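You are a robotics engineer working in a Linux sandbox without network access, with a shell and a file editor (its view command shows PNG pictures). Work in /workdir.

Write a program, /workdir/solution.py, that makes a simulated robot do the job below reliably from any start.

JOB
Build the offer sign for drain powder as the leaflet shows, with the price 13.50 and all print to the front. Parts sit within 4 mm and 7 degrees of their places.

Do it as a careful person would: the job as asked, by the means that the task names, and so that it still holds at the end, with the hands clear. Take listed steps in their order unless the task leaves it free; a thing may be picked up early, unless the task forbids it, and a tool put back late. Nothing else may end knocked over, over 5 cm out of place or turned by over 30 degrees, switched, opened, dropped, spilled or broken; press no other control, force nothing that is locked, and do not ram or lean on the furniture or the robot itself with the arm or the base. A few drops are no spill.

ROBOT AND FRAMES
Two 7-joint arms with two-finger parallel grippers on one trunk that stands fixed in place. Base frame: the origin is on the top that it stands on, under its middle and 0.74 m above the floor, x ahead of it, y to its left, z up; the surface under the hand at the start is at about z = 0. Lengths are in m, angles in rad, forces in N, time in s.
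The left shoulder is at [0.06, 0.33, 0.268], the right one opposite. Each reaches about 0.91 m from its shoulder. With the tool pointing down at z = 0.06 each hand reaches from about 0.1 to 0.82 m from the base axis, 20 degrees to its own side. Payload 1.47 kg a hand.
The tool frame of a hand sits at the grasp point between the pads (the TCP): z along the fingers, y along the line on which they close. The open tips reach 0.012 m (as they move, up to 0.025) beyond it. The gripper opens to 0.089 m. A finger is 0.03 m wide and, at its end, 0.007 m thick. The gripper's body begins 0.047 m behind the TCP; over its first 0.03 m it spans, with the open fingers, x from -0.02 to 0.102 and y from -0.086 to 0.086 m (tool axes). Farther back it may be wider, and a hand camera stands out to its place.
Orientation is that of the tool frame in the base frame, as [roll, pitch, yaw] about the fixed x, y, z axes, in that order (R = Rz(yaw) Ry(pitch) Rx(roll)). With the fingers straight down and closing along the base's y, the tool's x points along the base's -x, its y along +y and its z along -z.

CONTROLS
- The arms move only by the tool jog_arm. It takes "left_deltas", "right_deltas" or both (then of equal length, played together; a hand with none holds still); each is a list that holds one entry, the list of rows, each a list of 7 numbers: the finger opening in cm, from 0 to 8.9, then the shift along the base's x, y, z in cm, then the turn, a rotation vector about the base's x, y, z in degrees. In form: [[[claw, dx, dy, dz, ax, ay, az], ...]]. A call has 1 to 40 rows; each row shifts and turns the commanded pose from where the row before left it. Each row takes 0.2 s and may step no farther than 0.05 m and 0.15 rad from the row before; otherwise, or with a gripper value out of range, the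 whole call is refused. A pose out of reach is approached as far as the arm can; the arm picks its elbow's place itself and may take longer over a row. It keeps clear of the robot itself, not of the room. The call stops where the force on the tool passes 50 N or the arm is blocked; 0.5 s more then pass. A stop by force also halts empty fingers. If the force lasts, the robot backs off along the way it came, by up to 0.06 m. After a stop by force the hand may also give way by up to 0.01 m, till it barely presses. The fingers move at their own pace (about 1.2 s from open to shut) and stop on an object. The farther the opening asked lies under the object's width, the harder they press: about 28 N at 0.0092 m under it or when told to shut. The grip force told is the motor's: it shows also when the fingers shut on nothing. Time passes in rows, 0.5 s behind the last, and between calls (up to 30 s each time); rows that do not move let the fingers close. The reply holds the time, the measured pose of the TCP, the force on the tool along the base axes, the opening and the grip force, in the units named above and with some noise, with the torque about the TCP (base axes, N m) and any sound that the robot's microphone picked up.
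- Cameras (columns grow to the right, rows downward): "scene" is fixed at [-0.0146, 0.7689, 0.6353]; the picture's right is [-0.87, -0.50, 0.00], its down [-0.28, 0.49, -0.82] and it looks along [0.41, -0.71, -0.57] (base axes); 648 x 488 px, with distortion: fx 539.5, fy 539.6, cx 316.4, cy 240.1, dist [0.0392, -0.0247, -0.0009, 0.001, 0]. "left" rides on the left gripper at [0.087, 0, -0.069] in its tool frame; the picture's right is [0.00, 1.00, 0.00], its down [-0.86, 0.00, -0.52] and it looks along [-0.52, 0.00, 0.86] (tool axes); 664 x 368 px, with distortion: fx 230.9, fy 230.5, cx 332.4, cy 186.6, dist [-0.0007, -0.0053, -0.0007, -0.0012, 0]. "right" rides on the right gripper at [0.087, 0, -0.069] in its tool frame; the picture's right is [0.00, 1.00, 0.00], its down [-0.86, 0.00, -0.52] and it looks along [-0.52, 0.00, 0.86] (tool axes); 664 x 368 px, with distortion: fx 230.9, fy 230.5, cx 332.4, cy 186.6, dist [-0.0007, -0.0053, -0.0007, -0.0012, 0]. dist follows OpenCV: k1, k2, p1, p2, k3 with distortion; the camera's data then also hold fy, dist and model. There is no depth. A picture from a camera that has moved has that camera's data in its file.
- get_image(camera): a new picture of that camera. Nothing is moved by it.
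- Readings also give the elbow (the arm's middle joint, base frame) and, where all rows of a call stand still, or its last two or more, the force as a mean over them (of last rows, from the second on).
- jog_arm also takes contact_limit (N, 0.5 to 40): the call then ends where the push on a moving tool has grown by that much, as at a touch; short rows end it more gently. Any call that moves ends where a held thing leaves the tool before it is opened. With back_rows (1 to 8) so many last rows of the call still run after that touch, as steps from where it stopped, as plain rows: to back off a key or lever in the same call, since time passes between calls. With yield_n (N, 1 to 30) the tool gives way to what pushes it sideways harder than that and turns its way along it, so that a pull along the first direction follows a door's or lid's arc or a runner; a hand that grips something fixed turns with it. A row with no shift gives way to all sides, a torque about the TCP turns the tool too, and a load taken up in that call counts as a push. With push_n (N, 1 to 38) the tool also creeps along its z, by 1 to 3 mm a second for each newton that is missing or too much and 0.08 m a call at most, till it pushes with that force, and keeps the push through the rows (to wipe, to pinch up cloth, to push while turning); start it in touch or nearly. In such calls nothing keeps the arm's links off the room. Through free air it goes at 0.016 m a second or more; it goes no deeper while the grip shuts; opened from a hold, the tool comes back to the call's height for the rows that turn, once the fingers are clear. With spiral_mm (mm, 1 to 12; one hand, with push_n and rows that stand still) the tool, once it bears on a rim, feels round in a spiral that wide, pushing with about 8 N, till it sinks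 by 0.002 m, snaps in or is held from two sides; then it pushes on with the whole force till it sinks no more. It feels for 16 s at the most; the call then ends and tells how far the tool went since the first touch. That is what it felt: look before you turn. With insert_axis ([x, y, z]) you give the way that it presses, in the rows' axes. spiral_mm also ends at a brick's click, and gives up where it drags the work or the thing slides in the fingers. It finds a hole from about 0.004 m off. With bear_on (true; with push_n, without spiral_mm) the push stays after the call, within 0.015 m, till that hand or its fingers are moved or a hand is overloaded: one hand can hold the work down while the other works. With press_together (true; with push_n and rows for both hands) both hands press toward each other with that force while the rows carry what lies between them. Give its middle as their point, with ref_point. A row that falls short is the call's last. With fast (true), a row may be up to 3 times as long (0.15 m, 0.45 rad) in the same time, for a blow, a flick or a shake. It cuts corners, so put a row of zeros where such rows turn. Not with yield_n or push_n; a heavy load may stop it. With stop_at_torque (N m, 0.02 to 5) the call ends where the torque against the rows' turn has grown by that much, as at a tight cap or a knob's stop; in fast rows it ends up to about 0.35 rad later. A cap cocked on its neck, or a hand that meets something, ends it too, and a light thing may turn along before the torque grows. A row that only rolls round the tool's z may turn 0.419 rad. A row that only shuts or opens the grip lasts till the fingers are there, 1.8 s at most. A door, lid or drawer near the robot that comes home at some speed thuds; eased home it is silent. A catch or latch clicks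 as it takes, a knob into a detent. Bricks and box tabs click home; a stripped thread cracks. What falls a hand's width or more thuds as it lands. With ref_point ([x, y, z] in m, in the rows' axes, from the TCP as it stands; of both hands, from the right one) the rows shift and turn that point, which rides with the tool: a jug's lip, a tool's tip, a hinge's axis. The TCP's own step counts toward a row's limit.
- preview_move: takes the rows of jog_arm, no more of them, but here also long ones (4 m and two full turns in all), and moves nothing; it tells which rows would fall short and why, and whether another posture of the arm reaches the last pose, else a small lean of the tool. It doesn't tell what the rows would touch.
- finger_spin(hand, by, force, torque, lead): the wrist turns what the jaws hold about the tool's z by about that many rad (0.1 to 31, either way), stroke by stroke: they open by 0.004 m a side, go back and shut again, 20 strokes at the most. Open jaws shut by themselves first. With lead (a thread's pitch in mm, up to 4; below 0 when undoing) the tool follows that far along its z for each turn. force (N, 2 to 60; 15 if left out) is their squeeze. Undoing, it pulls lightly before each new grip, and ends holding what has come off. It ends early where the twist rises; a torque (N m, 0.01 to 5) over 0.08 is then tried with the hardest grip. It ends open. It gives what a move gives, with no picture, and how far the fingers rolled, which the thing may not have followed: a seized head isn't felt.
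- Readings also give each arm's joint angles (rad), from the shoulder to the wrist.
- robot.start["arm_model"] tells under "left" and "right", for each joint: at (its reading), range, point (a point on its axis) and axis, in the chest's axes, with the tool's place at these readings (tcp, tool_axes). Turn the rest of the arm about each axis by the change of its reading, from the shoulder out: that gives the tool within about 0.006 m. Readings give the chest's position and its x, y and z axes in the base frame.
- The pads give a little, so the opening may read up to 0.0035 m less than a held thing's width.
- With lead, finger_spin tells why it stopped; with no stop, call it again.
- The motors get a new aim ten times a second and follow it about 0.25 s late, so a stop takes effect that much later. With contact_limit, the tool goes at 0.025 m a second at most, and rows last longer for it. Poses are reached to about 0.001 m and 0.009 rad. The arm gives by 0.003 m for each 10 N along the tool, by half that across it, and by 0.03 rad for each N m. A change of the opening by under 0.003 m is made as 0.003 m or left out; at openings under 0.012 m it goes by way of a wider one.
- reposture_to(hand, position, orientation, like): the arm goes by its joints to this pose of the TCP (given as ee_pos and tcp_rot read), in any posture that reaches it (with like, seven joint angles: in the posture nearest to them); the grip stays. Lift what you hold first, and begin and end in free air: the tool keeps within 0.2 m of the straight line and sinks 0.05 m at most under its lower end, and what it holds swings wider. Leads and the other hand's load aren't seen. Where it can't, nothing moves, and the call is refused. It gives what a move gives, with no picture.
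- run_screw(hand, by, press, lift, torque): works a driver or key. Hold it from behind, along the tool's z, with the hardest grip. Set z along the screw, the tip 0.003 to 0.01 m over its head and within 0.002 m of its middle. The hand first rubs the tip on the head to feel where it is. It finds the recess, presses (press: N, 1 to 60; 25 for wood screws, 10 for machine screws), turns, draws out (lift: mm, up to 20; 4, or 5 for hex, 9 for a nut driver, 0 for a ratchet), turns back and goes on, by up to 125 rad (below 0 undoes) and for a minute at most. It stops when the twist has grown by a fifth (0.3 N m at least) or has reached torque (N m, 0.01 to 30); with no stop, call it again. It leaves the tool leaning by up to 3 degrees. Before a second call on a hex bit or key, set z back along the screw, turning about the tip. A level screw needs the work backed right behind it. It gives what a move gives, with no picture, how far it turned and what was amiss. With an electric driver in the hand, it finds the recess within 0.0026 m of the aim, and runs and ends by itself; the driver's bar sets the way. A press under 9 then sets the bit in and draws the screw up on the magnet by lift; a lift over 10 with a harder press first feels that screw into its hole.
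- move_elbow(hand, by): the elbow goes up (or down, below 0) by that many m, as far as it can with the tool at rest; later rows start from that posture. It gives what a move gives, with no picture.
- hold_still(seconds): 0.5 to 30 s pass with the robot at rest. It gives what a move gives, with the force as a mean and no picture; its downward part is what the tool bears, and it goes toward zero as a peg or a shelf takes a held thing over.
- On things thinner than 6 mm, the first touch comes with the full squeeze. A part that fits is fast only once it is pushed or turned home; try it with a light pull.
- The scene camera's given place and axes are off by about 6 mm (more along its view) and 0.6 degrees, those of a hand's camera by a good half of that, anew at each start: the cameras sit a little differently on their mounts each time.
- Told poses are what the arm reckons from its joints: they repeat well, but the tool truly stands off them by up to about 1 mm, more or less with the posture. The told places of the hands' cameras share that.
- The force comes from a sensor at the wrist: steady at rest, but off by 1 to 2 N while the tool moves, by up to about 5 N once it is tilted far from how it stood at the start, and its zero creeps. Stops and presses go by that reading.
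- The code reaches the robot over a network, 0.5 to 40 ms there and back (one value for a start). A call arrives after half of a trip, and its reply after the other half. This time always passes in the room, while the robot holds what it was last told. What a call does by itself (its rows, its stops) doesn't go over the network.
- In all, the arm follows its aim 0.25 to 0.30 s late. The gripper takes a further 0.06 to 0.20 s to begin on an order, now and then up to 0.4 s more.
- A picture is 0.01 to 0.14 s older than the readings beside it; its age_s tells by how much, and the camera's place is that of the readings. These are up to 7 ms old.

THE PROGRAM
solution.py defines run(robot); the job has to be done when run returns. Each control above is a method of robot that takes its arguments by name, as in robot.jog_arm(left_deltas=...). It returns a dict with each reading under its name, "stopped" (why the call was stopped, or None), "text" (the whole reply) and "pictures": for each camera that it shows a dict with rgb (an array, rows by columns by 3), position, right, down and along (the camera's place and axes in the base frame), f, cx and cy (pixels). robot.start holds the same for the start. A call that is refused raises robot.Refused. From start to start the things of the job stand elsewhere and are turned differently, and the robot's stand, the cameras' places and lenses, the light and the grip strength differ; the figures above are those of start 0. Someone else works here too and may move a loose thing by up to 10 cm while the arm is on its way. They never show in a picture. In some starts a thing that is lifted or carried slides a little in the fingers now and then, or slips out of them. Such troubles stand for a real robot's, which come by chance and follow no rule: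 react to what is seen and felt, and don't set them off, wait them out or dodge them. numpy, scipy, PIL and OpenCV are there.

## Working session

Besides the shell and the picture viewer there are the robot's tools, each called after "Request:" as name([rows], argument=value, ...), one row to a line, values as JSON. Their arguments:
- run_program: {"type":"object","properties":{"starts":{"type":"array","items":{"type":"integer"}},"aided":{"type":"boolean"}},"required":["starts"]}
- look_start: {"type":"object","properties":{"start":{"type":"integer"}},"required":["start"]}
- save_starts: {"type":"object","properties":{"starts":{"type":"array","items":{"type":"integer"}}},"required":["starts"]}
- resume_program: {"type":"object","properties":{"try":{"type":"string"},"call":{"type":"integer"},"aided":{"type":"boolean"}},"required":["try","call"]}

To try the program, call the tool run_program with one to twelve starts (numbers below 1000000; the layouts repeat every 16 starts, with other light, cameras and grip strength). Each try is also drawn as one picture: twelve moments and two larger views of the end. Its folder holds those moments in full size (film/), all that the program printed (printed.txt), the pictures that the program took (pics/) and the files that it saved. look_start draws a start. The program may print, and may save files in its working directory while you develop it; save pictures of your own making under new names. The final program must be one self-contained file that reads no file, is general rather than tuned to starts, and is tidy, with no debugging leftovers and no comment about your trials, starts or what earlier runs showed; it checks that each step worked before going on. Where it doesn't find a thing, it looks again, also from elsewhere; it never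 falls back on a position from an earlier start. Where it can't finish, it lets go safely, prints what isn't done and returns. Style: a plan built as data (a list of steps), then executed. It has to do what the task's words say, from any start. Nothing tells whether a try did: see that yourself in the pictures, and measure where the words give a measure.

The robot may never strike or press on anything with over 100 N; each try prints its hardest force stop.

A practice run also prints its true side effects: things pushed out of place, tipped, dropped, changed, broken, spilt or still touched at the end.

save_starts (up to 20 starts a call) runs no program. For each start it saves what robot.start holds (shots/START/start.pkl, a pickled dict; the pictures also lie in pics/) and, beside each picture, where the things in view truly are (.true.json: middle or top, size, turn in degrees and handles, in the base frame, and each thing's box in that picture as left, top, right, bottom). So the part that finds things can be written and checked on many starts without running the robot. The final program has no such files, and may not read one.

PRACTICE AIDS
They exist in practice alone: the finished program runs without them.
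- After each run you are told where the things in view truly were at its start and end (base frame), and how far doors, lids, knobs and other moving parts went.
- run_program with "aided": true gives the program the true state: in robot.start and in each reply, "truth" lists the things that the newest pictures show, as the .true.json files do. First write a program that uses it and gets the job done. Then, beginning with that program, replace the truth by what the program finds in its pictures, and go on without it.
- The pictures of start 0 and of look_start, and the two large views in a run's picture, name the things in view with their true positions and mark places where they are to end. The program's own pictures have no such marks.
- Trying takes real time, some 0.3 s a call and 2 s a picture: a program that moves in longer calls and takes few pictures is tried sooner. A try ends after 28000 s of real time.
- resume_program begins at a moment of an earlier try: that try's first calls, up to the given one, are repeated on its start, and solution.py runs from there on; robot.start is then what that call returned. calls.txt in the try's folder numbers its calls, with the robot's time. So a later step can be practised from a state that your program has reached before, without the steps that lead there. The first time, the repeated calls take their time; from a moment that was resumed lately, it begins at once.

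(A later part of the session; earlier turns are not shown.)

```bash
cd /workdir && cat dev/p3_vision.py
```

```text
# ---------------------------------------------------------------- pictures

def ramp(values, low, high):
    return np.clip((values - low) / (high - low), 0, 1)


def lookup(image, pixels):
    """An image's values between its pixels, for any array of (column, row)."""
    flat = pixels.reshape(-1, 2).astype(np.float32)
    count = len(flat)
    flat = np.vstack([flat, np.zeros((-count % 1000 or 1000, 2), np.float32)]).reshape(-1, 1000, 2)
    values = cv2.remap(image, flat, None, cv2.INTER_LINEAR, borderMode=cv2.BORDER_REPLICATE)
    return values.reshape(-1, *image.shape[2:])[:count].reshape(pixels.shape[:-1] + image.shape[2:])


class Shot:
    """A picture of a hand's camera, in colours relative to the table's, and the robot at that time."""

    def __init__(self, picture, arm):
        self.lens, self.arm = picture, arm
        axes = np.transpose([picture[name] for name in ("right", "down", "along")])
        self.told = frame(picture["position"], Rotation.from_matrix(axes).as_rotvec())
        self.drift = np.eye(4)
        self.tools = {each: each.pose for each in arm.rig.arms.values()}
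        self.robot = [block for each in self.tools for block in each.blocks()
                      if distances(self.told[None, :3, 3], [block])[0] > 0.01] + TRUNK
        self.image = cv2.GaussianBlur(picture["rgb"].astype(np.float32), (0, 0), 0.6)
        self.image /= self._table_colour()

    def _table_colour(self):
        spots = np.mgrid[0:0.55:0.01, -0.6:0.6:0.01, 0:1].reshape(3, -1).T
        pixels, seen = self.sight(spots)
        weights = np.linalg.norm(spots[seen] - self.camera[:3, 3], axis=1) ** -2.0
        colours = lookup(self.image, pixels[seen]) + 1
        plain = colours.max(axis=1) < 1.5 * colours.min(axis=1)
        order = np.flatnonzero(plain)[colours[plain].sum(axis=1).argsort()]
        share = np.cumsum(weights[order]) / weights[order].sum()
        return np.median(colours[order[(share > 0.5) & (share < 0.8)]], axis=0)

    @property
    def camera(self):
        return self.told @ self.arm.mount @ self.drift

    def pose_of(self, thing):
        """Where a body or a hand was when the picture was taken."""
        if isinstance(thing, Arm):
            return self.tools[thing]
        return thing.place if thing.parent is None else self.pose_of(thing.parent) @ thing.place

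    def project(self, points):
        """Pixels and depths of points."""
        local = apply(inverse(self.camera), points)
        depth = local[..., 2]
        x, y = (np.clip(local[..., k] / np.maximum(depth, 1e-3), -2.5, 2.5) for k in (0, 1))
        k1, k2, p1, p2, k3 = self.lens.get("dist", np.zeros(5))
        r2 = x * x + y * y
        radial = 1 + r2 * (k1 + r2 * (k2 + r2 * k3))
        bent_x = x * radial + 2 * p1 * x * y + p2 * (r2 + 2 * x * x)
        bent_y = y * radial + p1 * (r2 + 2 * y * y) + 2 * p2 * x * y
        pixels = np.stack([self.lens["f"] * bent_x + self.lens["cx"],
                           self.lens.get("fy", self.lens["f"]) * bent_y + self.lens["cy"]], axis=-1)
        return pixels, np.where(r2 < 4.5, depth, -1.0)

    def sight(self, points, bodies=()):
        """Pixels of points, and which of them the picture shows past the robot and these bodies."""
        pixels, depth = self.project(points)
        rows, columns = self.image.shape[:2]
        seen = (depth > 0.02) & (pixels > 4).all(axis=1) & (pixels < (columns - 5, rows - 24)).all(axis=1)
        blocks = self.robot + [block for body in bodies for block in body.blocks(self.pose_of(body))]
        seen[seen] = ~hidden(self.camera[:3, 3], points[seen], blocks)
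        return pixels, seen


class Trace(NamedTuple):
    """Points on a body's edges, and where a picture shows those edges."""
    shot: Shot
    body: Body
    points: np.ndarray
    normals: np.ndarray
    found: np.ndarray
    lengths: np.ndarray
    strengths: np.ndarray
    axes: np.ndarray

    def errors(self):
        pixels = self.shot.project(apply(self.shot.pose_of(self.body), self.points))[0]
        return ((pixels - self.found) * self.normals).sum(axis=1)

    def matched(self):
        """For each point, the length of edge that the picture bears out, in pixels."""
        return self.lengths * (np.abs(self.errors()) < 1) * ramp(self.strengths, 0, 0.3)


def trace(shot, body, bodies, reach):
    """Searches across a body's edges, so many pixels far, for steps in the picture."""
    pose = shot.pose_of(body)
    start, end, *faces = body.edges.transpose(1, 0, 2)
    view = apply(inverse(pose), shot.camera[:3, 3]) - (start + end) / 2
    distance = np.linalg.norm(view, axis=1)
    least, most = np.sort([(view * face).sum(axis=1) / distance for face in faces], axis=0)
    clear = ((most > 0.03) & (least < 0.03)) | ((least > 0.25) & (reach < 2))
    length = np.linalg.norm(end - start, axis=1)
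    pixel = distance / shot.lens["f"]
    counts = np.where(clear & (length > 4 * pixel), np.maximum((length / pixel - 4) // 3, 1), 0).astype(int)
    edge = np.repeat(np.arange(len(counts)), counts)
    rank = np.arange(len(edge)) - np.repeat(np.cumsum(counts) - counts, counts) - (counts[edge] - 1) / 2
    stride = (3 * pixel / length)[edge, None] * (end - start)[edge]
    points = (start + end)[edge] / 2 + rank[:, None] * stride

    pixels, seen = shot.sight(apply(pose, points), bodies)
    points, pixels = points[seen], pixels[seen]
    along = shot.project(apply(pose, points + stride[seen]))[0] - pixels
    lengths = np.linalg.norm(along, axis=1) + 1e-9
    along /= lengths[:, None]
    normals = along[:, ::-1] * (1, -1)
    offsets = np.arange(-reach - 0.75, reach + 0.8, 0.25)
    probes = (pixels[:, None, None] + offsets[:, None, None] * normals[:, None, None]
              + np.array([-1, 0, 1])[:, None] * along[:, None, None])
    profiles = lookup(shot.image, probes).mean(axis=2)
    steps, offsets = np.linalg.norm(profiles[:, 4:] - profiles[:, :-4], axis=2), offsets[3:-3]
    before, here, after = steps[:, :-2], steps[:, 1:-1], steps[:, 2:]
    peaks = np.where((here > before) & (here >= after), here * np.exp(-(offsets / reach) ** 2), 0)
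    best = np.arange(len(points)), peaks.argmax(axis=1)
    bend = np.minimum(before[best] - 2 * here[best] + after[best], -1e-6)
    shifts = offsets[best[1]] + np.clip(0.125 * (before[best] - after[best]) / bend, -0.25, 0.25)
    strengths = np.where(peaks[best] > 0, ramp(here[best], 0.025, 0.13), 0)
    return Trace(shot, body, points, normals, pixels + shifts[:, None] * normals, lengths, strengths,
                 np.abs(stride[seen]).argmax(axis=1))


class Unknown:
    """A pose that a fit may change: owner.name, by about these amounts along and about its own axes."""

    def __init__(self, owner, name, millimetres, degrees, anchor=None):
        self.owner, self.name = owner, name
        self.spread = np.r_[np.ones(3) * millimetres / 1000, np.ones(3) * np.radians(degrees)] + 1e-6
        self.anchor = self.value if anchor is None else anchor

    @property
    def value(self):
        return getattr(self.owner, self.name)

    def axes(self, shot, body):
        """Its frame in the room and the way it shifts the body in the shot; None if it doesn't."""
        if isinstance(self.owner, Body):
            return (shot.pose_of(self.owner), 1) if body.rides_on(self.owner) else None
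        return (shot.camera, -1) if self.owner in (shot, shot.arm) else None


def fit(shots, traced, unknowns, bodies, reaches):
    """Changes the unknowns till the traced bodies' edges lie on the steps in the pictures."""
    stiffness = np.concatenate([unknown.spread for unknown in unknowns]) ** -2.0
    for reach in reaches:
        traces = [trace(shot, body, bodies, reach) for shot in shots for body in traced]
        for _ in range(3):
            strays = np.concatenate([twist(inverse(each.anchor) @ each.value) for each in unknowns])
            matrix, pull = np.diag(stiffness), -stiffness * strays
            for each in traces:
                shot, errors = each.shot, each.errors()
                weights = (each.strengths ** 2 * np.minimum(each.lengths / 3, 1) / 0.6
                           / (1 + (errors / max(0.35, reach / 4)) ** 2))
                points = apply(shot.pose_of(each.body), each.points)
                local = apply(inverse(shot.camera), points)
                inward = -(each.normals * local[:, :2]).sum(axis=1) / local[:, 2]
                gradient = (np.c_[each.normals, inward] * shot.lens["f"] / local[:, 2:]) @ shot.camera[:3, :3].T
                slopes = np.zeros((len(points), len(stiffness)))
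                for k, unknown in enumerate(unknowns):
                    if found := unknown.axes(shot, each.body):
                        pose, sign = found
                        moments = np.cross(points - pose[:3, 3], gradient)
                        slopes[:, 6 * k:6 * k + 6] = sign * np.c_[gradient @ pose[:3, :3], moments @ pose[:3, :3]]
                matrix += slopes.T @ (weights[:, None] * slopes)
                pull -= slopes.T @ (weights * errors)
            for unknown, step in zip(unknowns, np.linalg.solve(matrix, pull).reshape(-1, 6)):
                setattr(unknown.owner, unknown.name, unknown.value @ frame(step[:3], step[3:]))


def outline_match(shots, body, bodies):
    """The share of a body's outline that the pictures bear out, and its length in view, in pixels."""
    traces = [trace(shot, body, bodies, 2) for shot in shots]
    in_view = sum(each.lengths.sum() for each in traces)
    return sum(each.matched().sum() for each in traces) / max(in_view, 1), in_view


def least_match(shot, traced, bodies):
    """The share of the outlines that a picture bears out: of the edges along or across, whichever is less."""
    traces = [trace(shot, body, bodies, 2) for body in traced]
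    matched, lengths, axes = map(np.concatenate, zip(*[(each.matched(), each.lengths, each.axes) for each in traces]))
    return min(matched[axes == axis].sum() / (lengths[axes == axis].sum() + 3) for axis in (0, 1))


def surface_colours(shot, body, bodies):
    """Colours at spots on a body's faces, the area of each in pixels, and its box's colour."""
    spots, areas, names = [], [], []
    grid = np.mgrid[-0.75:0.76:0.25, -0.75:0.76:0.25].reshape(2, -1).T
    for box in body.boxes:
        pose, half = box.block(shot.pose_of(body))
        view = apply(inverse(pose), shot.camera[:3, 3])
        for axis in range(3):
            face = np.insert(grid, axis, np.sign(view[axis]), axis=1) * half
            height = max(abs(view[axis]) - half[axis], 0)
            area = 4 * np.delete(half, axis).prod() / len(grid) * shot.lens["f"] ** 2
            spots.append(apply(pose, face))
            areas.append(area * height / np.linalg.norm(view - face, axis=1) ** 3)
            names += [box.colour] * len(grid)
    pixels, seen = shot.sight(np.vstack(spots), bodies)
    return lookup(shot.image, pixels[seen]), np.concatenate(areas)[seen], np.array(names)[seen]


def likeness(colours, name):
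    """From 0 to 1, how well colours go by a name."""
    light = colours.mean(axis=-1)
    red, green, blue = np.moveaxis(np.log(colours + 0.02), -1, 0)
    warm, sunny = red - green, green - blue
    plain = ramp(np.abs(warm), 0.5, 0.25) * ramp(np.abs(sunny), 0.5, 0.25)
    if name == "red":
        return ramp(warm, 0.3, 0.6) * ramp(sunny - warm, 0, -0.3)
    if name == "yellow":
        return ramp(np.maximum(warm, sunny), 0.25, 0.5)
    if name == "printed":
        return ramp(np.abs(warm + 0.03), 0.06, 0.14)
    if name == "dark":
        return plain * ramp(light, 0.7, 0.55)
    if name == "table":
        return plain * ramp(light, 0.55, 0.72) * ramp(light, 1.27, 1.15)
    return plain * ramp(light, 0.45, 0.62)


def colour_match(shots, body, bodies):
    """How well the pictures show a body's colours where it is thought to be; a half if it is unseen."""
    colours, areas, names = map(np.concatenate, zip(*[surface_colours(shot, body, bodies) for shot in shots]))
    matches = []
    for name in {box.colour for box in body.boxes}:
        weights = np.minimum(areas[names == name], 10)
        matches.append((weights @ likeness(colours[names == name], name) + 2.5) / (weights.sum() + 5))
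    return min(matches)


CELL = 0.004
FIELD = np.moveaxis(np.mgrid[-0.1:0.7:CELL, -0.76:0.76:CELL], 0, -1)


def plan_view(shots, height, colour, bodies):
    """Maps of a level plane: how well each cell is seen, and that times a colour, bare table and sharp steps."""
    spots = np.insert(FIELD.reshape(-1, 2), 2, height, axis=1)
    maps = np.zeros((4, len(spots)), np.float32)
    for shot in shots:
        pixels, seen = shot.sight(spots, bodies)
        view = shot.camera[:3, 3] - spots[seen]
        weights = (view[:, 2] / np.linalg.norm(view, axis=1)) ** 3
        colours = lookup(shot.image, pixels)
        green = np.log(colours[:, 1] + 0.05).reshape(FIELD.shape[:2])
        steps = ramp(np.hypot(*np.gradient(green)).ravel()[seen], 0.07, 0.25)
        maps[:, seen] += weights * [np.ones(len(view)), likeness(colours[seen], colour),
                                    likeness(colours[seen], "table"), steps]
    taken = [TRUNK[1]] + [body.blocks()[0] for body in bodies if body.parent is None]
    maps[:, distances(spots * (1, 1, 0) + (0, 0, 0.01), taken) < 0.012] = 0
    return maps.reshape(-1, *FIELD.shape[:2])


def candidates(shots, body, bodies, count):
    """The poses, up to a half turn, where the table shows the most of a patch like the body's foot."""
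    foot = body.boxes[0]
    weight, coloured, bare, steps = plan_view(shots, foot.top, foot.colour, bodies)
    yaws = np.radians(np.arange(0, 180, 5))
    span = int(np.hypot(foot.width, foot.depth) / 2 / CELL) + 6
    dx, dy = np.mgrid[-span:span + 1, -span:span + 1] * CELL
    scores = np.ones((len(yaws), *weight.shape), np.float32)
    for score, yaw in zip(scores, yaws):
        outside = np.maximum(np.abs(dx * np.cos(yaw) + dy * np.sin(yaw)) - foot.width / 2,
                             np.abs(dy * np.cos(yaw) - dx * np.sin(yaw)) - foot.depth / 2)
        for region, wanted, power in [(outside < 0, 0.3 * coloured + 0.7 * (weight - bare), 3),
                                      ((outside > 0) & (outside < 0.014), bare, 1),
                                      (np.abs(outside) < 0.7 * CELL, steps, 1)]:
            kernel = np.float32(region / region.sum())
            score *= (cv2.filter2D(wanted, -1, kernel) / (cv2.filter2D(weight, -1, kernel) + 0.04)) ** power
    poses, least = [], max(0.02, 0.3 * scores.max())
    for _ in range(count):
        turn, row, column = np.unravel_index(scores.argmax(), scores.shape)
        if scores[turn, row, column] > least:
            poses.append(frame((*FIELD[row, column], 0), (0, 0, yaws[turn])))
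        scores[:, np.linalg.norm(FIELD - FIELD[row, column], axis=2) < 0.02] = 0
    return poses


def seek_leaflet(shots, bodies):
    """The block of a sheet, facing the robot, that covers the most printed paper; None if there is too little."""
    cell = 0.0125
    grid = np.moveaxis(np.mgrid[0.01:0.25:0.02, 0:0.95:cell, -0.8:0.8:cell], 0, -1)[..., [1, 2, 0]]
    printed, brush = np.zeros(grid.shape), np.ones((25, 25))
    for shot in shots:
        light = np.log(shot.image[..., 1] + 0.1)
        ink = cv2.morphologyEx(light, cv2.MORPH_BLACKHAT, brush)
        paper = ramp(light + ink, 0.1, 0.2) * cv2.dilate(ramp(ink, 0.15, 0.4), brush)
        pixels, seen = shot.sight(grid.reshape(-1, 3), bodies)
        weights = seen * (lookup(paper, pixels) - 0.3) / np.maximum(shot.project(grid)[1].ravel(), 0.2) ** 3
        printed += (grid - shot.camera[:3, 3]) * weights.reshape(*grid.shape[:3], 1) / len(shots)
    best, block = 0.4, None
    for yaw in np.radians(np.arange(-135, -44, 3)):
        sheet, scores = frame(turn=(0, 0, yaw)) @ SHEET_LEAN, 0
        for layer, up in zip(printed @ sheet[:3, 1], grid[:, 0, 0, 2] / sheet[2, 2]):
            line = apply(sheet, np.linspace((-SHEET.width / 2, 0, up), (SHEET.width / 2, 0, up), 100))
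            kernel = np.histogram2d(*line[:, :2].T, 45, [(-22.5 * cell, 22.5 * cell)] * 2)[0] / 100 / len(grid)
            scores = scores + cv2.filter2D(layer, -1, kernel, borderType=cv2.BORDER_CONSTANT)
        if scores.max() > best:
            foot = grid[0].reshape(-1, 3)[scores.argmax()] * (1, 1, 0)
            best, block = scores.max(), SHEET.block(frame(foot) @ sheet)
    return block


def bridge_contrast(shots, head, bodies):
    """How much lighter the middle of the head's front row is than that of its slotted back row."""
    spots = np.array([(x, y, head.boxes[0].top) for y in (TILE_ROW, CARD_ROW) for x in (-0.003, 0, 0.003)])
    contrast = 0.0
    for shot in shots:
        pixels, seen = shot.sight(apply(shot.pose_of(head), spots), bodies)
        if seen.all():
            front, back = lookup(shot.image, pixels)[:, 0].reshape(2, 3).mean(axis=1)
            contrast += np.log((front + 0.02) / (back + 0.02))
    return contrast


GLYPHS = """
    ..####.. ...##... .#####.. .#####.. .######. ######## ..####..
    .##..##. ..###... .#...##. .#...##. .##..... ......## .##..##.
    .##..##. ...##... .....##. .....##. .##..... .....##. .##..##.
    ##....## ...##... .....##. .....##. .#####.. .....##. .##..##.
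    ##....## ...##... ....##.. ..####.. .....##. ....##.. ..####..
    ##....## ...##... ....##.. .....##. ......## ....##.. .##..##.
    ##....## ...##... ...##... ......## ......## ...##... ##....##
    .##..##. ...##... ..##.... ......## ......## ...##... ##....##
    .##..##. ...##... .##..... .#...##. .#...##. ..##.... .##..##.
    ..####.. ..####.. .######. .#####.. .#####.. ..##.... ..####..
"""
FIGURES = "0123578"
LEGIBLE = 0.45


def standardised(patch):
    """A patch of print without its shading from top to bottom, scaled to unit length."""
    rows = np.arange(len(patch))
    patch = patch - np.polyval(np.polyfit(rows, patch.mean(axis=1), 1), rows)[:, None]
    return np.float32(patch / (np.linalg.norm(patch) + 1e-9))


def figure_scores(shot, tile, bodies):
    """How like each of the figures a tile's front is; None if the picture doesn't show it well."""
    pose = shot.pose_of(tile)
    z, x = np.mgrid[0.0635:0.018:-0.001, -0.0135:0.014:0.001]
    pixels, seen = shot.sight(apply(pose, np.c_[x.ravel(), np.full(x.size, -0.0026), z.ravel()]), bodies)
    pixels = pixels.reshape(*x.shape, 2)
    if seen.mean() < 0.9 or cv2.contourArea(np.float32(pixels[[0, 0, -1, -1], [0, -1, -1, 0]])) < 120:
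        return None
    ink = -np.log(lookup(shot.image, pixels)[..., 1] + 0.05)
    cells = np.array([[[mark == "#" for mark in row] for row in line.split()] for line in GLYPHS.split("\n")[1:-1]])
    scores = []
    for glyph in np.float32(cells.transpose(1, 0, 2)):
        shape = standardised(cv2.GaussianBlur(cv2.resize(glyph, (22, 40)), (0, 0), 1.5))
        scores.append(max((standardised(ink[row:row + 40, column:column + 22]) * shape).sum()
                          for row in range(7) for column in range(7)))
    return np.array(scores)


# ---------------------------------------------------------------- the table

WIDE, NARROW = (12, 8, 5, 3, 2), (3, 2, 1.5, 1.5)
FOUND = 0.45


def on_table(body, millimetres=10, degrees=6):
    return Unknown(body, "place", (millimetres, millimetres, 0), (0, 0, degrees))


def near_table(body):
    """Leaves room for the error of the arm that carries the camera."""
    return Unknown(body, "place", (3, 3, 0.7), (0.12, 0.12, 2), levelled(body.place))


def drifts(shots):
    """How far each camera may be from its told place: less once its mount is measured."""
    unknowns = []
    for shot in shots:
        shot.drift = np.eye(4)
        unknowns.append(Unknown(shot, "drift", *((0.4, 0.04) if shot.arm.calibrated else (4, 0.4))))
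    return unknowns


class Scene:
    """What is known of the things on the table."""

    def __init__(self):
        self.kit = make_kit()
        self.wobbly = []
        self.leaflet = None

    @property
    def bodies(self):
        return [body for body in self.kit.values() if body.located]

    def load_of(self, body):
        """The body and all that rides on it."""
        return [each for each in self.kit.values() if each.rides_on(body)]

    def rating(self, shots, body):
        """From 0 to 1, how well the pictures bear out a body with its load."""
        bodies = self.bodies
        outline, in_view = outline_match(shots, body, bodies)
        parts = [colour_match(shots, part, bodies) * (0.5 + 0.5 * outline_match(shots, part, bodies)[0])
                 for part in self.load_of(body) if part is not body]
        return (outline * ramp(in_view, 20, 60) * colour_match(shots, body, bodies)
                * (0.4 + 0.6 * np.mean(parts or [1])))

    def search(self, shots, body):
        """Seeks a body that stands on the table. Returns whether it was found."""
        foot = body.boxes[0]
        turns = 4 if foot.width == foot.depth else 2
        best, best_pose = FOUND, body.place
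        body.put(None)
        for pose in candidates(shots, body, self.bodies, 6):
            for turn in range(turns):
                body.put(pose @ frame(turn=(0, 0, 2 * np.pi * turn / turns)))
                fit(shots, [body], [on_table(body), *drifts(shots)], self.bodies, WIDE + NARROW[2:])
                rating = self.rating(shots, body)
                if body.name == "head":
                    rating *= 1 if bridge_contrast(shots, body, self.bodies) >= 0 else 0.5
                if rating > best:
                    best, best_pose = rating, body.pose
            if best > 0.65:
                break
        body.put(best_pose)
        drifts(shots)
        return best > FOUND

    def calibrate(self, shots, reaches=WIDE + NARROW):
        """Measures how the cameras sit on their hands, from several views of the located things."""
        standing = [body for body in self.bodies if body.parent is None]
        arms = list(dict.fromkeys(shot.arm for shot in shots))
        for arm in arms:
            arm.calibrated = True
        mounts = [Unknown(arm, "mount", (3, 3, 6), 0.4, np.eye(4)) for arm in arms]
        fit(shots, standing, [*mounts, *drifts(shots), *map(on_table, standing)], self.bodies, reaches)

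    def follow(self, shot, root):
        """Fits a thing that stands on the table to a new picture. Returns whether it is about where it was."""
        bodies, load = self.bodies, self.load_of(root)
        loose = [body for body in self.wobbly if body in load]
        before = [(body, body.place) for body in (root, *loose)]
        fit([shot], [root, *loose], [near_table(root)], bodies, (5, 3, 2))
        unknowns = [near_table(root)] + [Unknown(body, "place", 0.4, (0.6, 0.6, 1.5)) for body in loose]
        fit([shot], [root, *loose], unknowns, bodies, NARROW)
        if least_match(shot, [root, *loose], bodies) < 0.45:
            for body, place in before:
                body.place = place
        return least_match(shot, [root, *loose], bodies) >= 0.45

    def follow_held(self, shot, part, slide, tilt):
        """Fits a thick part to a picture of the hand that holds it. Returns whether it has moved less than so far."""
        arm, pads, before = part.parent, Body("pads", []), part.pose
        middle = frame(apply(arm.pose, (0, 0, PAD_MIDDLE)) - before[:3, 3]) @ before
        best, found = 0.7, None
        for sunk, turned in itertools.product((0, 0.008, 0.016), (0, 0.15, -0.15)):
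            if best < 0.9:
                pads.put(middle @ frame((0, 0, -sunk), (0, turned, 0)), arm)
                part.parent, part.place = pads, inverse(middle) @ before
                fit([shot], [part], [Unknown(pads, "place", (0.3, 0.3, 4), (0.2, 3, 0.2))], [], (16, *WIDE))
                match = outline_match([shot], part, [])[0]
                if match > best:
                    best, found = match, part.pose
        part.put(before if found is None else found, arm)
        change = twist(inverse(before) @ part.pose)
        return found is not None and abs(change[2]) < slide and abs(change[4]) < tilt

    def has_slid(self, before, after, part):
        """Whether a part sits much lower in the fingers in one picture than in an earlier one."""
        if part.size[1] > 0.02:
            return not self.follow_held(after, part, 0.007, 0.1)
        return False

    def shows(self, shot, part):
        """Whether a picture shows a part, upright or leaning, in the slot where it is thought to be."""
        bodies, place, scores = self.bodies, part.place, []
        for lean in (0, -0.045, 0.045):
            part.place = place @ frame(turn=(lean, 0, 0))
            fit([shot], [part], [Unknown(part, "place", (0.4, 0.4, 0.6), (1, 0.4, 0.5))], bodies, NARROW[1:3])
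            outline, in_view = outline_match([shot], part, bodies)
            colour = 0.5 if part.boxes[0].colour in ("white", "metal") else colour_match([shot], part, bodies)
            scores.append((outline + colour) * (in_view > 30))
        part.place = place
        return max(scores) > 1.05

    def shows_front(self, shot, part):
        """The same for a view from the front, in which a tile also has to read right."""
        if part.name.startswith("figure"):
            scores = figure_scores(shot, part, self.bodies)
            if scores is None or scores[FIGURES.index(part.name[-1])] < max(scores.max(), LEGIBLE):
                return False
        return self.shows(shot, part)

    def rename(self, body, name):
        self.kit[name] = self.kit.pop(body.name)
        body.name = name

    def read_figures(self, shot):
        """Names the tiles after their print. Returns whether that was clear."""
        tiles = self.load_of(self.kit["figure holder"])[1:]
        scores = [figure_scores(shot, tile, self.bodies) for tile in tiles]
        if any(each is None for each in scores):
            return False
        rows, columns = linear_sum_assignment(scores, maximize=True)
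        if np.array(scores)[rows, columns].min() < LEGIBLE:
            return False
        for row, column in zip(rows, columns):
            self.rename(tiles[row], f"figure {FIGURES[column]}")
        return True

    def read_cards(self, shot):
        """Names the brown card for drain powder and the blue one for floor cleaner. Returns whether that was clear."""
        cards = [body for body in self.bodies if body.boxes[0].colour == "printed"]
        warmth = []
        for card in cards:
            colours, areas, _ = surface_colours(shot, card, self.bodies)
            warmth.append(areas @ np.log((colours[:, 0] + 0.02) / (colours[:, 2] + 0.02)) / (areas.sum() + 20))
        if np.ptp(warmth) < 0.25:
            return False
        for k, name in zip(np.argsort(warmth), ("floor cleaner card", "drain powder card")):
            self.rename(cards[k], name)
        return True
```

```bash
cd /workdir && cat dev/p4_job.py
```

```text
# ---------------------------------------------------------------- the job

class Fitting(NamedTuple):
    """Where a part goes: its foot in the host's frame, how deep the two overlap, how much of it the fingers cover."""
    part: str
    host: str
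    seat: tuple
    depth: float
    grip: float


ATTEMPTS = 10
OVERVIEWS = [(0.32, 0.27, -180), (0.25, 0.1, 0)]
FURTHER_VIEWS = [(0.42, 0.1, -180), (0.3, 0.45, 0), (0.3, 0.2, -90), (0.3, 0.2, 90), (0.25, 0.55, -180)]
BASE_VIEWS = [(0.24, -270), (0.19, -180), (0.17, -90)]
ON_THE_RIM = (0, 4.5)
RIM_TRIES = np.array([(0, 0), ON_THE_RIM, (0, 0), (0, 0.9), (0, -0.9), (1, 0), (-1, 0), (0, 1.8), (0, -1.8),
                      (1, 1), (-1, -1), (1, -1), (-1, 1), (2.2, 0), (-2.2, 0), (0, 2.8), (0, -2.8),
                      (3.4, 0), (-3.4, 0)]) / 1000
DRAWS = [(reach * np.cos(way), reach * np.sin(way), 0)
         for reach in (0.03, 0.06, 0.09, 0.12, 0.16) for way in np.radians(np.arange(0, 360, 20))]


def opening_for(part):
    return part.size[1] + 0.024


def grips(arm, part):
    return max(part.size[1] - 0.004, 0.001) < arm.width < part.size[1] + 0.002


def fills_view(part):
    """Whether a part in the fingers hides from the hand's camera what lies under it."""
    return part.size[1] > 0.02


def holds_for(part, grip, pitches, shifts):
    """Ways to take a part by its faces, as the tool's pose in its frame, with a cost; cheapest first."""
    width, _, height = part.size
    holds = []
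    for pitch, shift, flip in itertools.product(np.radians(pitches), shifts, (0, np.pi)):
        if abs(shift) <= max(width / 2 - 0.012, 0):
            depth = min(grip - 0.019 * np.cos(pitch) - 0.016 * np.sin(pitch), 0.033 - 0.03 * pitch)
            pads = frame((shift, 0, height - depth), (0, 0, flip)) @ DOWN @ frame(turn=(0, pitch, 0))
            holds.append((3 * pitch + 25 * abs(shift) + (25 * shift) ** 2, pads @ frame((0, 0, -PAD_MIDDLE))))
    return sorted(holds, key=lambda each: each[0])


def carrying_holds(part, grip):
    """A thick part is too heavy to be carried by anything but its middle."""
    return holds_for(part, grip, (0, 15, 30, 40), (0,) if fills_view(part) else (0, 0.012, -0.012, 0.03, -0.03))


class Pickup(NamedTuple):
    """Where the part in hand came from, and the tool's pose in its frame as it was gripped."""
    parent: Body
    place: np.ndarray
    hold: np.ndarray

    @property
    def pose(self):
        return self.place if self.parent is None else self.parent.pose @ self.place


class Job:
    def __init__(self, robot):
        self.rig, self.scene = Rig(robot), Scene()
        self.arms, self.kit = list(self.rig.arms.values()), self.scene.kit
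        self.pickup = None

    # ------------------------------------------------------------ getting about

    def held_by(self, arm):
        return next((body for body in self.kit.values() if body.parent is arm), None)

    def obstacles(self, but=None):
        return [block for body in self.scene.bodies if body is not but and body.root.parent is None
                for block in body.blocks()]

    def surroundings(self, part):
        return self.obstacles(part) + [self.scene.leaflet] * (self.scene.leaflet is not None)

    def tallest(self, but=None):
        return max([0.13] + [edge_points([block], 1)[:, 2].max() for block in self.obstacles(but)])

    def clear_height(self, pose, part=None, hold=None):
        """The height of the TCP at which a hand, and the part it holds so, pass just over all of the kit."""
        hand = hand_blocks(pose, 0) + (part.blocks(pose @ inverse(hold)) if part else [])
        return self.tallest(part) + (0.035 if part else 0.02) + pose[2, 3] - edge_points(hand, 1)[:, 2].min()

    def may_graze_leaflet(self, arm, route):
        if self.scene.leaflet is None:
            return True
        part = self.held_by(arm)
        hand = edge_points(hand_blocks(np.eye(4), arm.claw) + (part.blocks(part.place) if part else []), 0.03)
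        return distances(np.vstack([apply(pose, hand) for pose in arm.sweep(route)]), [self.scene.leaflet]).min() < 0.06

    def cross(self, arm, goal):
        """Takes a hand with its load over all things to a pose."""
        part = self.held_by(arm)
        load = (part, inverse(part.place)) if part else ()
        height = max(self.clear_height(pose, *load) for pose in (arm.pose, goal)) + (0.055 if part else 0.07)
        arm.rise(height)
        route = arm.route(goal, height)
        if self.may_graze_leaflet(arm, route):
            height += max(LEAFLET_TOP - self.tallest(part) - 0.02, 0)
            arm.rise(height)
            route = arm.route(goal, height)
        for pose, posture in route:
            arm.swing(pose, posture)
        arm.set_claw(arm.claw)

    def park(self, arm):
        if not arm.is_at(arm.parking, 0.01, 0.1):
            self.cross(arm, arm.parking)

    def travel(self, arm, goal):
        self.park(arm.other)
        self.cross(arm, goal)

    # ------------------------------------------------------------ looking

    def look(self, arm):
        return Shot(self.rig.call("get_image", camera=arm.side)["pictures"][arm.side], arm)

    def looks(self, views):
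        """A picture from each pair of arm and pose that can be reached."""
        for arm, pose in views:
            if np.isfinite(arm.postures_for([pose])[1]):
                try:
                    self.travel(arm, pose)
                except NoWay:
                    continue
                yield self.look(arm)

    def overviews(self, arms, spots):
        return [(arm, hand_down(x, arm.sign * y, 0.4, np.radians(yaw))) for arm in arms for x, y, yaw in spots]

    def views_round(self, arm, spot):
        """Views of a spot on the table from four sides."""
        poses = [hand_down(*spot[:2], 0.4, yaw) @ frame((0.08, 0, 0)) for yaw in np.radians([-180, 0, -90, 90])]
        return [(each, pose) for each in (arm, arm.other) for pose in poses]

    def front_views(self, body, height):
        """Views of a body's front at a height, with the nearer arm first."""
        arms = sorted(self.arms, key=lambda arm: -arm.sign * body.pose[1, 3])
        views = []
        for arm, slope, side in itertools.product(arms, (42, 30), (0, 25, -25)):
            pose = (body.pose @ frame((0, 0, height), (0, 0, np.radians(90 + side))) @ DOWN
                    @ frame(turn=(0, np.radians(25 - slope), 0)) @ frame((0.033, 0, -0.22)))
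            views.append((arm, raised(pose, max(self.clear_height(pose) - pose[2, 3], 0))))
        return views

    def find(self, body, shots, views):
        """Locates a body in the pictures at hand or, failing that, in new ones from the views."""
        more = self.looks(views)
        while len(shots) < 2 or not self.scene.search(shots, body):
            shot = next(more, None)
            if shot is None:
                raise Trouble(f"the {body.name} is not to be found")
            shots = [*shots[-2:], shot]

    def find_again(self, arm, root):
        """Looks round for a thing that is not where it was."""
        self.find(root, [], self.views_round(arm, root.pose[:3, 3])
                  + self.overviews([arm, arm.other], OVERVIEWS + FURTHER_VIEWS))

    def examine(self, body, test, height=0.03, views=8):
        """Looks at a body's front, from so many places at the most, till a picture passes a test."""
        for _ in range(3):
            for shot in itertools.islice(self.looks(self.front_views(body, height)), views):
                if not self.scene.follow(shot, body.root):
                    self.find_again(shot.arm, body.root)
                    break
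                if test(shot):
                    return True
            else:
                break
        return False

    def calibrate(self, arm):
        """Measures how a camera sits on its hand, from views of the base. Returns the pictures."""
        base = self.kit["base"]
        for _ in range(3):
            arm.mount, arm.calibrated = np.eye(4), False
            shots = list(self.looks(self.overviews([arm], OVERVIEWS)))
            self.find(base, shots, self.overviews([arm], FURTHER_VIEWS))
            x, y = base.pose[:2, 3]
            close = list(self.looks([(arm, hand_down(x, y, z, np.radians(yaw))) for z, yaw in BASE_VIEWS]))
            self.scene.calibrate(shots + close)
            if close and all(least_match(shot, [base], self.scene.bodies) > 0.5 for shot in close):
                return shots + close
        raise Trouble(f"the {arm.side} camera's views of the base do not agree")

    def survey(self):
        """Finds all things and reads their print."""
        for arm in self.arms:
            arm.rise(0.33)
        shots = [shot for arm in self.arms for shot in self.calibrate(arm)]
        for name in ("head", "card holder", "figure holder", "post holder"):
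            self.find(self.kit[name], shots, self.overviews(self.arms[::-1], FURTHER_VIEWS))
        self.scene.calibrate(shots, NARROW)
        ahead = [shot for shot in shots if shot.camera[0, 2] > 0.4 and shot.camera[2, 3] > 0.4]
        self.scene.leaflet = seek_leaflet(ahead, self.scene.bodies)
        if not (any(map(self.scene.read_cards, shots)) or self.examine(self.kit["card holder"], self.scene.read_cards)):
            raise Trouble("the product cards cannot be told apart")
        if not self.examine(self.kit["figure holder"], self.scene.read_figures):
            raise Trouble("the figures cannot be read")

    # ------------------------------------------------------------ taking

    def choose_hold(self, part, holds, places, refused=()):
        """The cost, the arm and the hold that serve best at all these poses of a part."""
        things, choice = self.surroundings(part), (np.inf, None, None)
        for cost, hold in holds:
            if cost >= choice[0]:
                break
            ends = [place @ hold for place in places]
            gap = min(gap_between(hand_blocks(raised(pose, 0.006), opening_for(part)), things) for pose in ends)
            for arm in self.arms:
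                if gap < 0.002 or any(arm is other and hold is same for other, same in refused):
                    continue
                total = cost + 100 * max(0.012 - gap, 0)
                for pose in ends:
                    if total < choice[0]:
                        heights = np.linspace(pose[2, 3], self.clear_height(pose, part, hold) + 0.055, 4)
                        total += arm.postures_for([at_height(pose, z) for z in heights], things)[1]
                if total < choice[0]:
                    choice = total, arm, hold
        return choice

    def approach(self, arm, part, hold):
        """Brings the open fingers round a part, looking on the way whether it is still there."""
        grasp, root = part.pose @ hold, part.root
        arm.set_claw(opening_for(part))
        self.travel(arm, at_height(grasp, self.clear_height(grasp)))
        if not arm.can_move(grasp):
            raise NoWay(f"the {arm.side} hand does not get down to the {part.name}")
        for lift in (0.04, 0):
            if not self.scene.follow(self.look(arm), root):
                self.find_again(arm, root)
                raise Trouble(f"the {root.name} was not where it had been")
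            goal = raised(part.pose @ hold, lift)
            arm.move(at_height(goal, arm.aim[2, 3]))
            arm.move(goal, contact_limit=6)

    def grip(self, part, holds, seats=()):
        """Closes on a part in a hold that also serves at its seats. Returns the arm, or None if there is no hold."""
        refused = []
        while True:
            _, arm, hold = self.choose_hold(part, holds, [part.pose, *seats], refused)
            if arm is None:
                return None
            try:
                self.approach(arm, part, hold)
                break
            except NoWay:
                refused.append((arm, hold))
        arm.set_claw(0)
        if not grips(arm, part):
            arm.set_claw(max(opening_for(part), arm.width + 0.01))
            self.find_again(arm, part.root)
            raise Trouble(f"the fingers did not close on the {part.name}")
        self.pickup = Pickup(part.parent, part.place, hold)
        off = twist(hold @ inverse(arm.pose) @ part.pose) * (1, 0, 1, 0, 1, 0)
        part.put(arm.pose @ inverse(hold) @ frame(off[:3], off[3:]), arm)
        return arm

    def way_out(self, arm, part, holds, seat):
        """The short, free, straight way along the table to where one of the holds serves best."""
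        things = [*self.surroundings(part), *TRUNK, *(each.column() for each in self.arms)]
        blocks = part.blocks() + hand_blocks(raised(arm.aim, 0.006), opening_for(part))
        room = min(gap_between(blocks, things, 0.02) - 0.001, 0.01)
        best, way = np.inf, None
        for draw in np.array(DRAWS):
            cost = 20 * np.linalg.norm(draw)
            shifts = [frame(draw * share) for share in (0.25, 0.5, 0.75, 1)]
            if (cost < best and (shifts[-1] @ part.pose)[0, 3] > 0.03
                    and all(gap_between([(shift @ pose, half) for pose, half in blocks], things, 0.02) > room
                            for shift in shifts)
                    and np.isfinite(arm.postures_for([shift @ arm.aim for shift in shifts])[1])):
                cost += self.choose_hold(part, holds, [shifts[-1] @ part.pose, seat])[0]
                if cost < best and arm.can_move(shifts[-1] @ arm.aim):
                    best, way = cost, shifts[-1]
        return way

    def draw_out(self, part, fitting, seat):
        """Takes a part that stands in a corner by one end, and slides it to where it can be picked up."""
        arm = self.grip(part, holds_for(part, fitting.grip, (0, 20, 40, 55), np.arange(-0.072, 0.073, 0.012)))
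        if arm is None:
            raise Trouble(f"no hand reaches the {part.name}")
        way = self.way_out(arm, part, carrying_holds(part, fitting.grip), seat)
        if way is not None:
            arm.feel(raised(way @ arm.aim, 0.001), 8)
        self.let_go(arm, part, None, levelled(part.pose))

    def take(self, part, fitting):
        """Picks a part up and lifts it clear."""
        holds, seat = carrying_holds(part, fitting.grip), self.kit[fitting.host].pose @ frame(fitting.seat)
        arm = self.grip(part, holds, [seat])
        if arm is None and part.parent is None:
            self.draw_out(part, fitting, seat)
            arm = self.grip(part, holds, [seat])
        if arm is None:
            raise Trouble(f"no hand can carry the {part.name} to its seat")
        grasp, before = arm.aim.copy(), self.look(arm)
        arm.move(raised(grasp, 0.035), contact_limit=12)
        self.check_hold(arm, part)
        if self.scene.has_slid(before, self.look(arm), part):
            self.lower(arm, part, grasp)
            raise Trouble(f"the {part.name} slid in the fingers as it was lifted")
        arm.rise(self.clear_height(arm.aim, part, inverse(part.place)))
        self.check_hold(arm, part)

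    def check_hold(self, arm, part):
        if not grips(arm, part):
            raise Trouble(f"the {part.name} has left the fingers")

    def let_go(self, arm, part, parent, place):
        arm.set_claw(opening_for(part))
        part.parent, part.place = parent, place
        arm.move(raised(arm.aim, 0.06))

    def lower(self, arm, part, grasp):
        """Lowers the part in hand till it stands where it came from, and lets go."""
        arm.feel(raised(grasp, -0.008), 6, 0.0015)
        self.let_go(arm, part, self.pickup.parent, self.pickup.place)

    def put_back(self, arm, part):
        grasp = self.pickup.pose @ self.pickup.hold
        self.travel(arm, at_height(grasp, self.clear_height(grasp, part, inverse(part.place))))
        arm.feel(raised(grasp, 0.05), 6)
        self.lower(arm, part, grasp)

    def seek(self, arm, part, fitting):
        """Finds out whether a part that is out of the fingers stands where it came from or in its seat."""
        home, seat = self.pickup[:2], (self.kit[fitting.host], frame(fitting.seat))
        near_home = np.linalg.norm(arm.pose[:2, 3] - (self.pickup.pose @ self.pickup.hold)[:2, 3]) < 0.03
        part.parent, part.place = home
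        arm.rise(self.clear_height(arm.pose))
        arm.set_claw(OPEN)
        for part.parent, part.place in [home, seat] if near_home else [seat, home]:
            if part.parent is None:
                return self.find_again(arm, part)
            if self.examine(part, lambda shot: self.scene.shows_front(shot, part), views=3):
                return
        part.put(None)
        raise Trouble(f"the {part.name} is neither in its holder nor in its seat")

    # ------------------------------------------------------------ fitting

    def sight_host(self, shot, part, host):
        self.check_hold(shot.arm, part)
        if fills_view(part) and not self.scene.follow_held(shot, part, 0.02, 0.25):
            self.put_back(shot.arm, part)
            raise Trouble(f"the {part.name} had shifted in the fingers")
        if not self.scene.follow(shot, host.root):
            self.find_again(shot.arm, host.root)
            raise Trouble(f"the {host.root.name} was not where it had been")

    def insert(self, part, fitting):
        """Brings a held part over its seat and lowers it till it stands deep in it."""
        arm, host, rim = part.parent, self.kit[fitting.host], fitting.depth

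        def tool_at(height, aside=(0, 0)):
            return host.pose @ frame(np.add(fitting.seat, (*aside, height))) @ inverse(part.place)

        def foot_height():
            return (inverse(host.pose) @ part.pose)[2, 3] - fitting.seat[2]

        high = self.clear_height(tool_at(0), part, inverse(part.place))
        sides = (0.09, -0.09) if fills_view(part) else (0,)
        shot = next(self.looks([(arm, at_height(tool_at(0, (0, side)), high)) for side in sides]), None)
        if shot is None:
            raise Trouble(f"the {arm.side} hand does not reach the {host.name}")
        self.sight_host(shot, part, host)
        for attempt, aside in enumerate(RIM_TRIES):
            arm.move(at_height(tool_at(0, aside), arm.aim[2, 3]))
            if not arm.feel(tool_at(rim + 0.012, aside), 6):
                if not fills_view(part):
                    self.sight_host(self.look(arm), part, host)
                arm.move(at_height(tool_at(0, aside), arm.aim[2, 3]))
                if not (arm.feel(tool_at(rim + 0.007, aside), 6) or arm.feel(tool_at(-0.01, aside), 4, 0.0012)):
                    raise Trouble(f"the {part.name} did not meet the {host.name}")
            self.check_hold(arm, part)
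            if foot_height() < rim - 0.006:
                return
            if attempt == 1:
                # A part that has slid in the fingers stops high even in its seat; the rim tells how low it hangs.
                part.put(raised(part.pose, min(rim - foot_height(), 0)), arm)
            arm.move(raised(arm.aim, 0.01 if attempt else rim + 0.008))
        if fills_view(part):
            self.put_back(arm, part)
        raise Trouble(f"the {part.name} did not go in")

    def assemble(self, fitting):
        """Fits a part; after a mishap it finds out how things stand and goes on from there."""
        part, host = self.kit[fitting.part], self.kit[fitting.host]
        for _ in range(ATTEMPTS):
            try:
                if isinstance(part.parent, Arm) and not grips(part.parent, part):
                    self.seek(part.parent, part, fitting)
                if part.parent is not host and not isinstance(part.parent, Arm):
                    self.take(part, fitting)
                if part.parent is not host:
                    arm = part.parent
                    self.insert(part, fitting)
                    self.let_go(arm, part, host, frame(fitting.seat))
                    shot = self.look(arm)
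                    if not (self.scene.follow(shot, host.root) and self.scene.shows(shot, part)):
                        self.seek(arm, part, fitting)
            except Trouble as trouble:
                if not part.located:
                    raise
                print(f"While fitting the {part.name}: {trouble}.")
            if part.parent is host:
                if any(other.host == part.name for other in FITTINGS):
                    self.scene.wobbly.append(part)
                return
        raise Trouble(f"it failed {ATTEMPTS} times")

    def inspect(self):
        """Looks from the front for every part of the sign, and reads the price."""
        unseen = {fitting.part for fitting in FITTINGS}

        def all_seen(shot):
            unseen.difference_update([name for name in unseen if self.scene.shows_front(shot, self.kit[name])])
            return not unseen

        if not self.examine(self.kit["base"], all_seen, height=0.15, views=4):
            raise Trouble(f"no picture shows these in their places: {', '.join(sorted(unseen))}")

    def withdraw(self, arm):
        """Sets down what a hand still holds and takes it out of the way."""
        part = self.held_by(arm)
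        if part and grips(arm, part):
            self.put_back(arm, part)
        self.park(arm)


PRICE = "1350"
FITTINGS = [Fitting("drain powder card", "base", (0, -0.04, 0.014), 0.0105, 0.035),
            Fitting("post", "base", (0, 0.012, 0.014), 0.028, 0.052),
            Fitting("head", "post", (0, 0, 0.1), 0.02, 0.036),
            *(Fitting(f"figure {figure}", "head", (x, TILE_ROW, 0.026), 0.014, 0.045)
              for figure, x in zip(PRICE, TILE_SLOTS)),
            Fitting("offer card", "head", (0, CARD_ROW, 0.024), 0.016, 0.05)]
PLAN = [("find the parts", Job.survey, ()),
        *((f"fit the {fitting.part}", Job.assemble, (fitting,)) for fitting in FITTINGS),
        ("check the sign", Job.inspect, ())]


def run(robot):
    job = Job(robot)
    for done, (task, action, arguments) in enumerate(PLAN):
        try:
            action(job, *arguments)
        except Trouble as trouble:
            print(f"Stopped: {trouble}. Not done: {', '.join(step[0] for step in PLAN[done:])}.")
            break
        print(f"Done: {task}.")
    for arm in job.arms:
        try:
            job.withdraw(arm)
        except Trouble as trouble:
            print(f"The {arm.side} hand is not clear: {trouble}.")
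```

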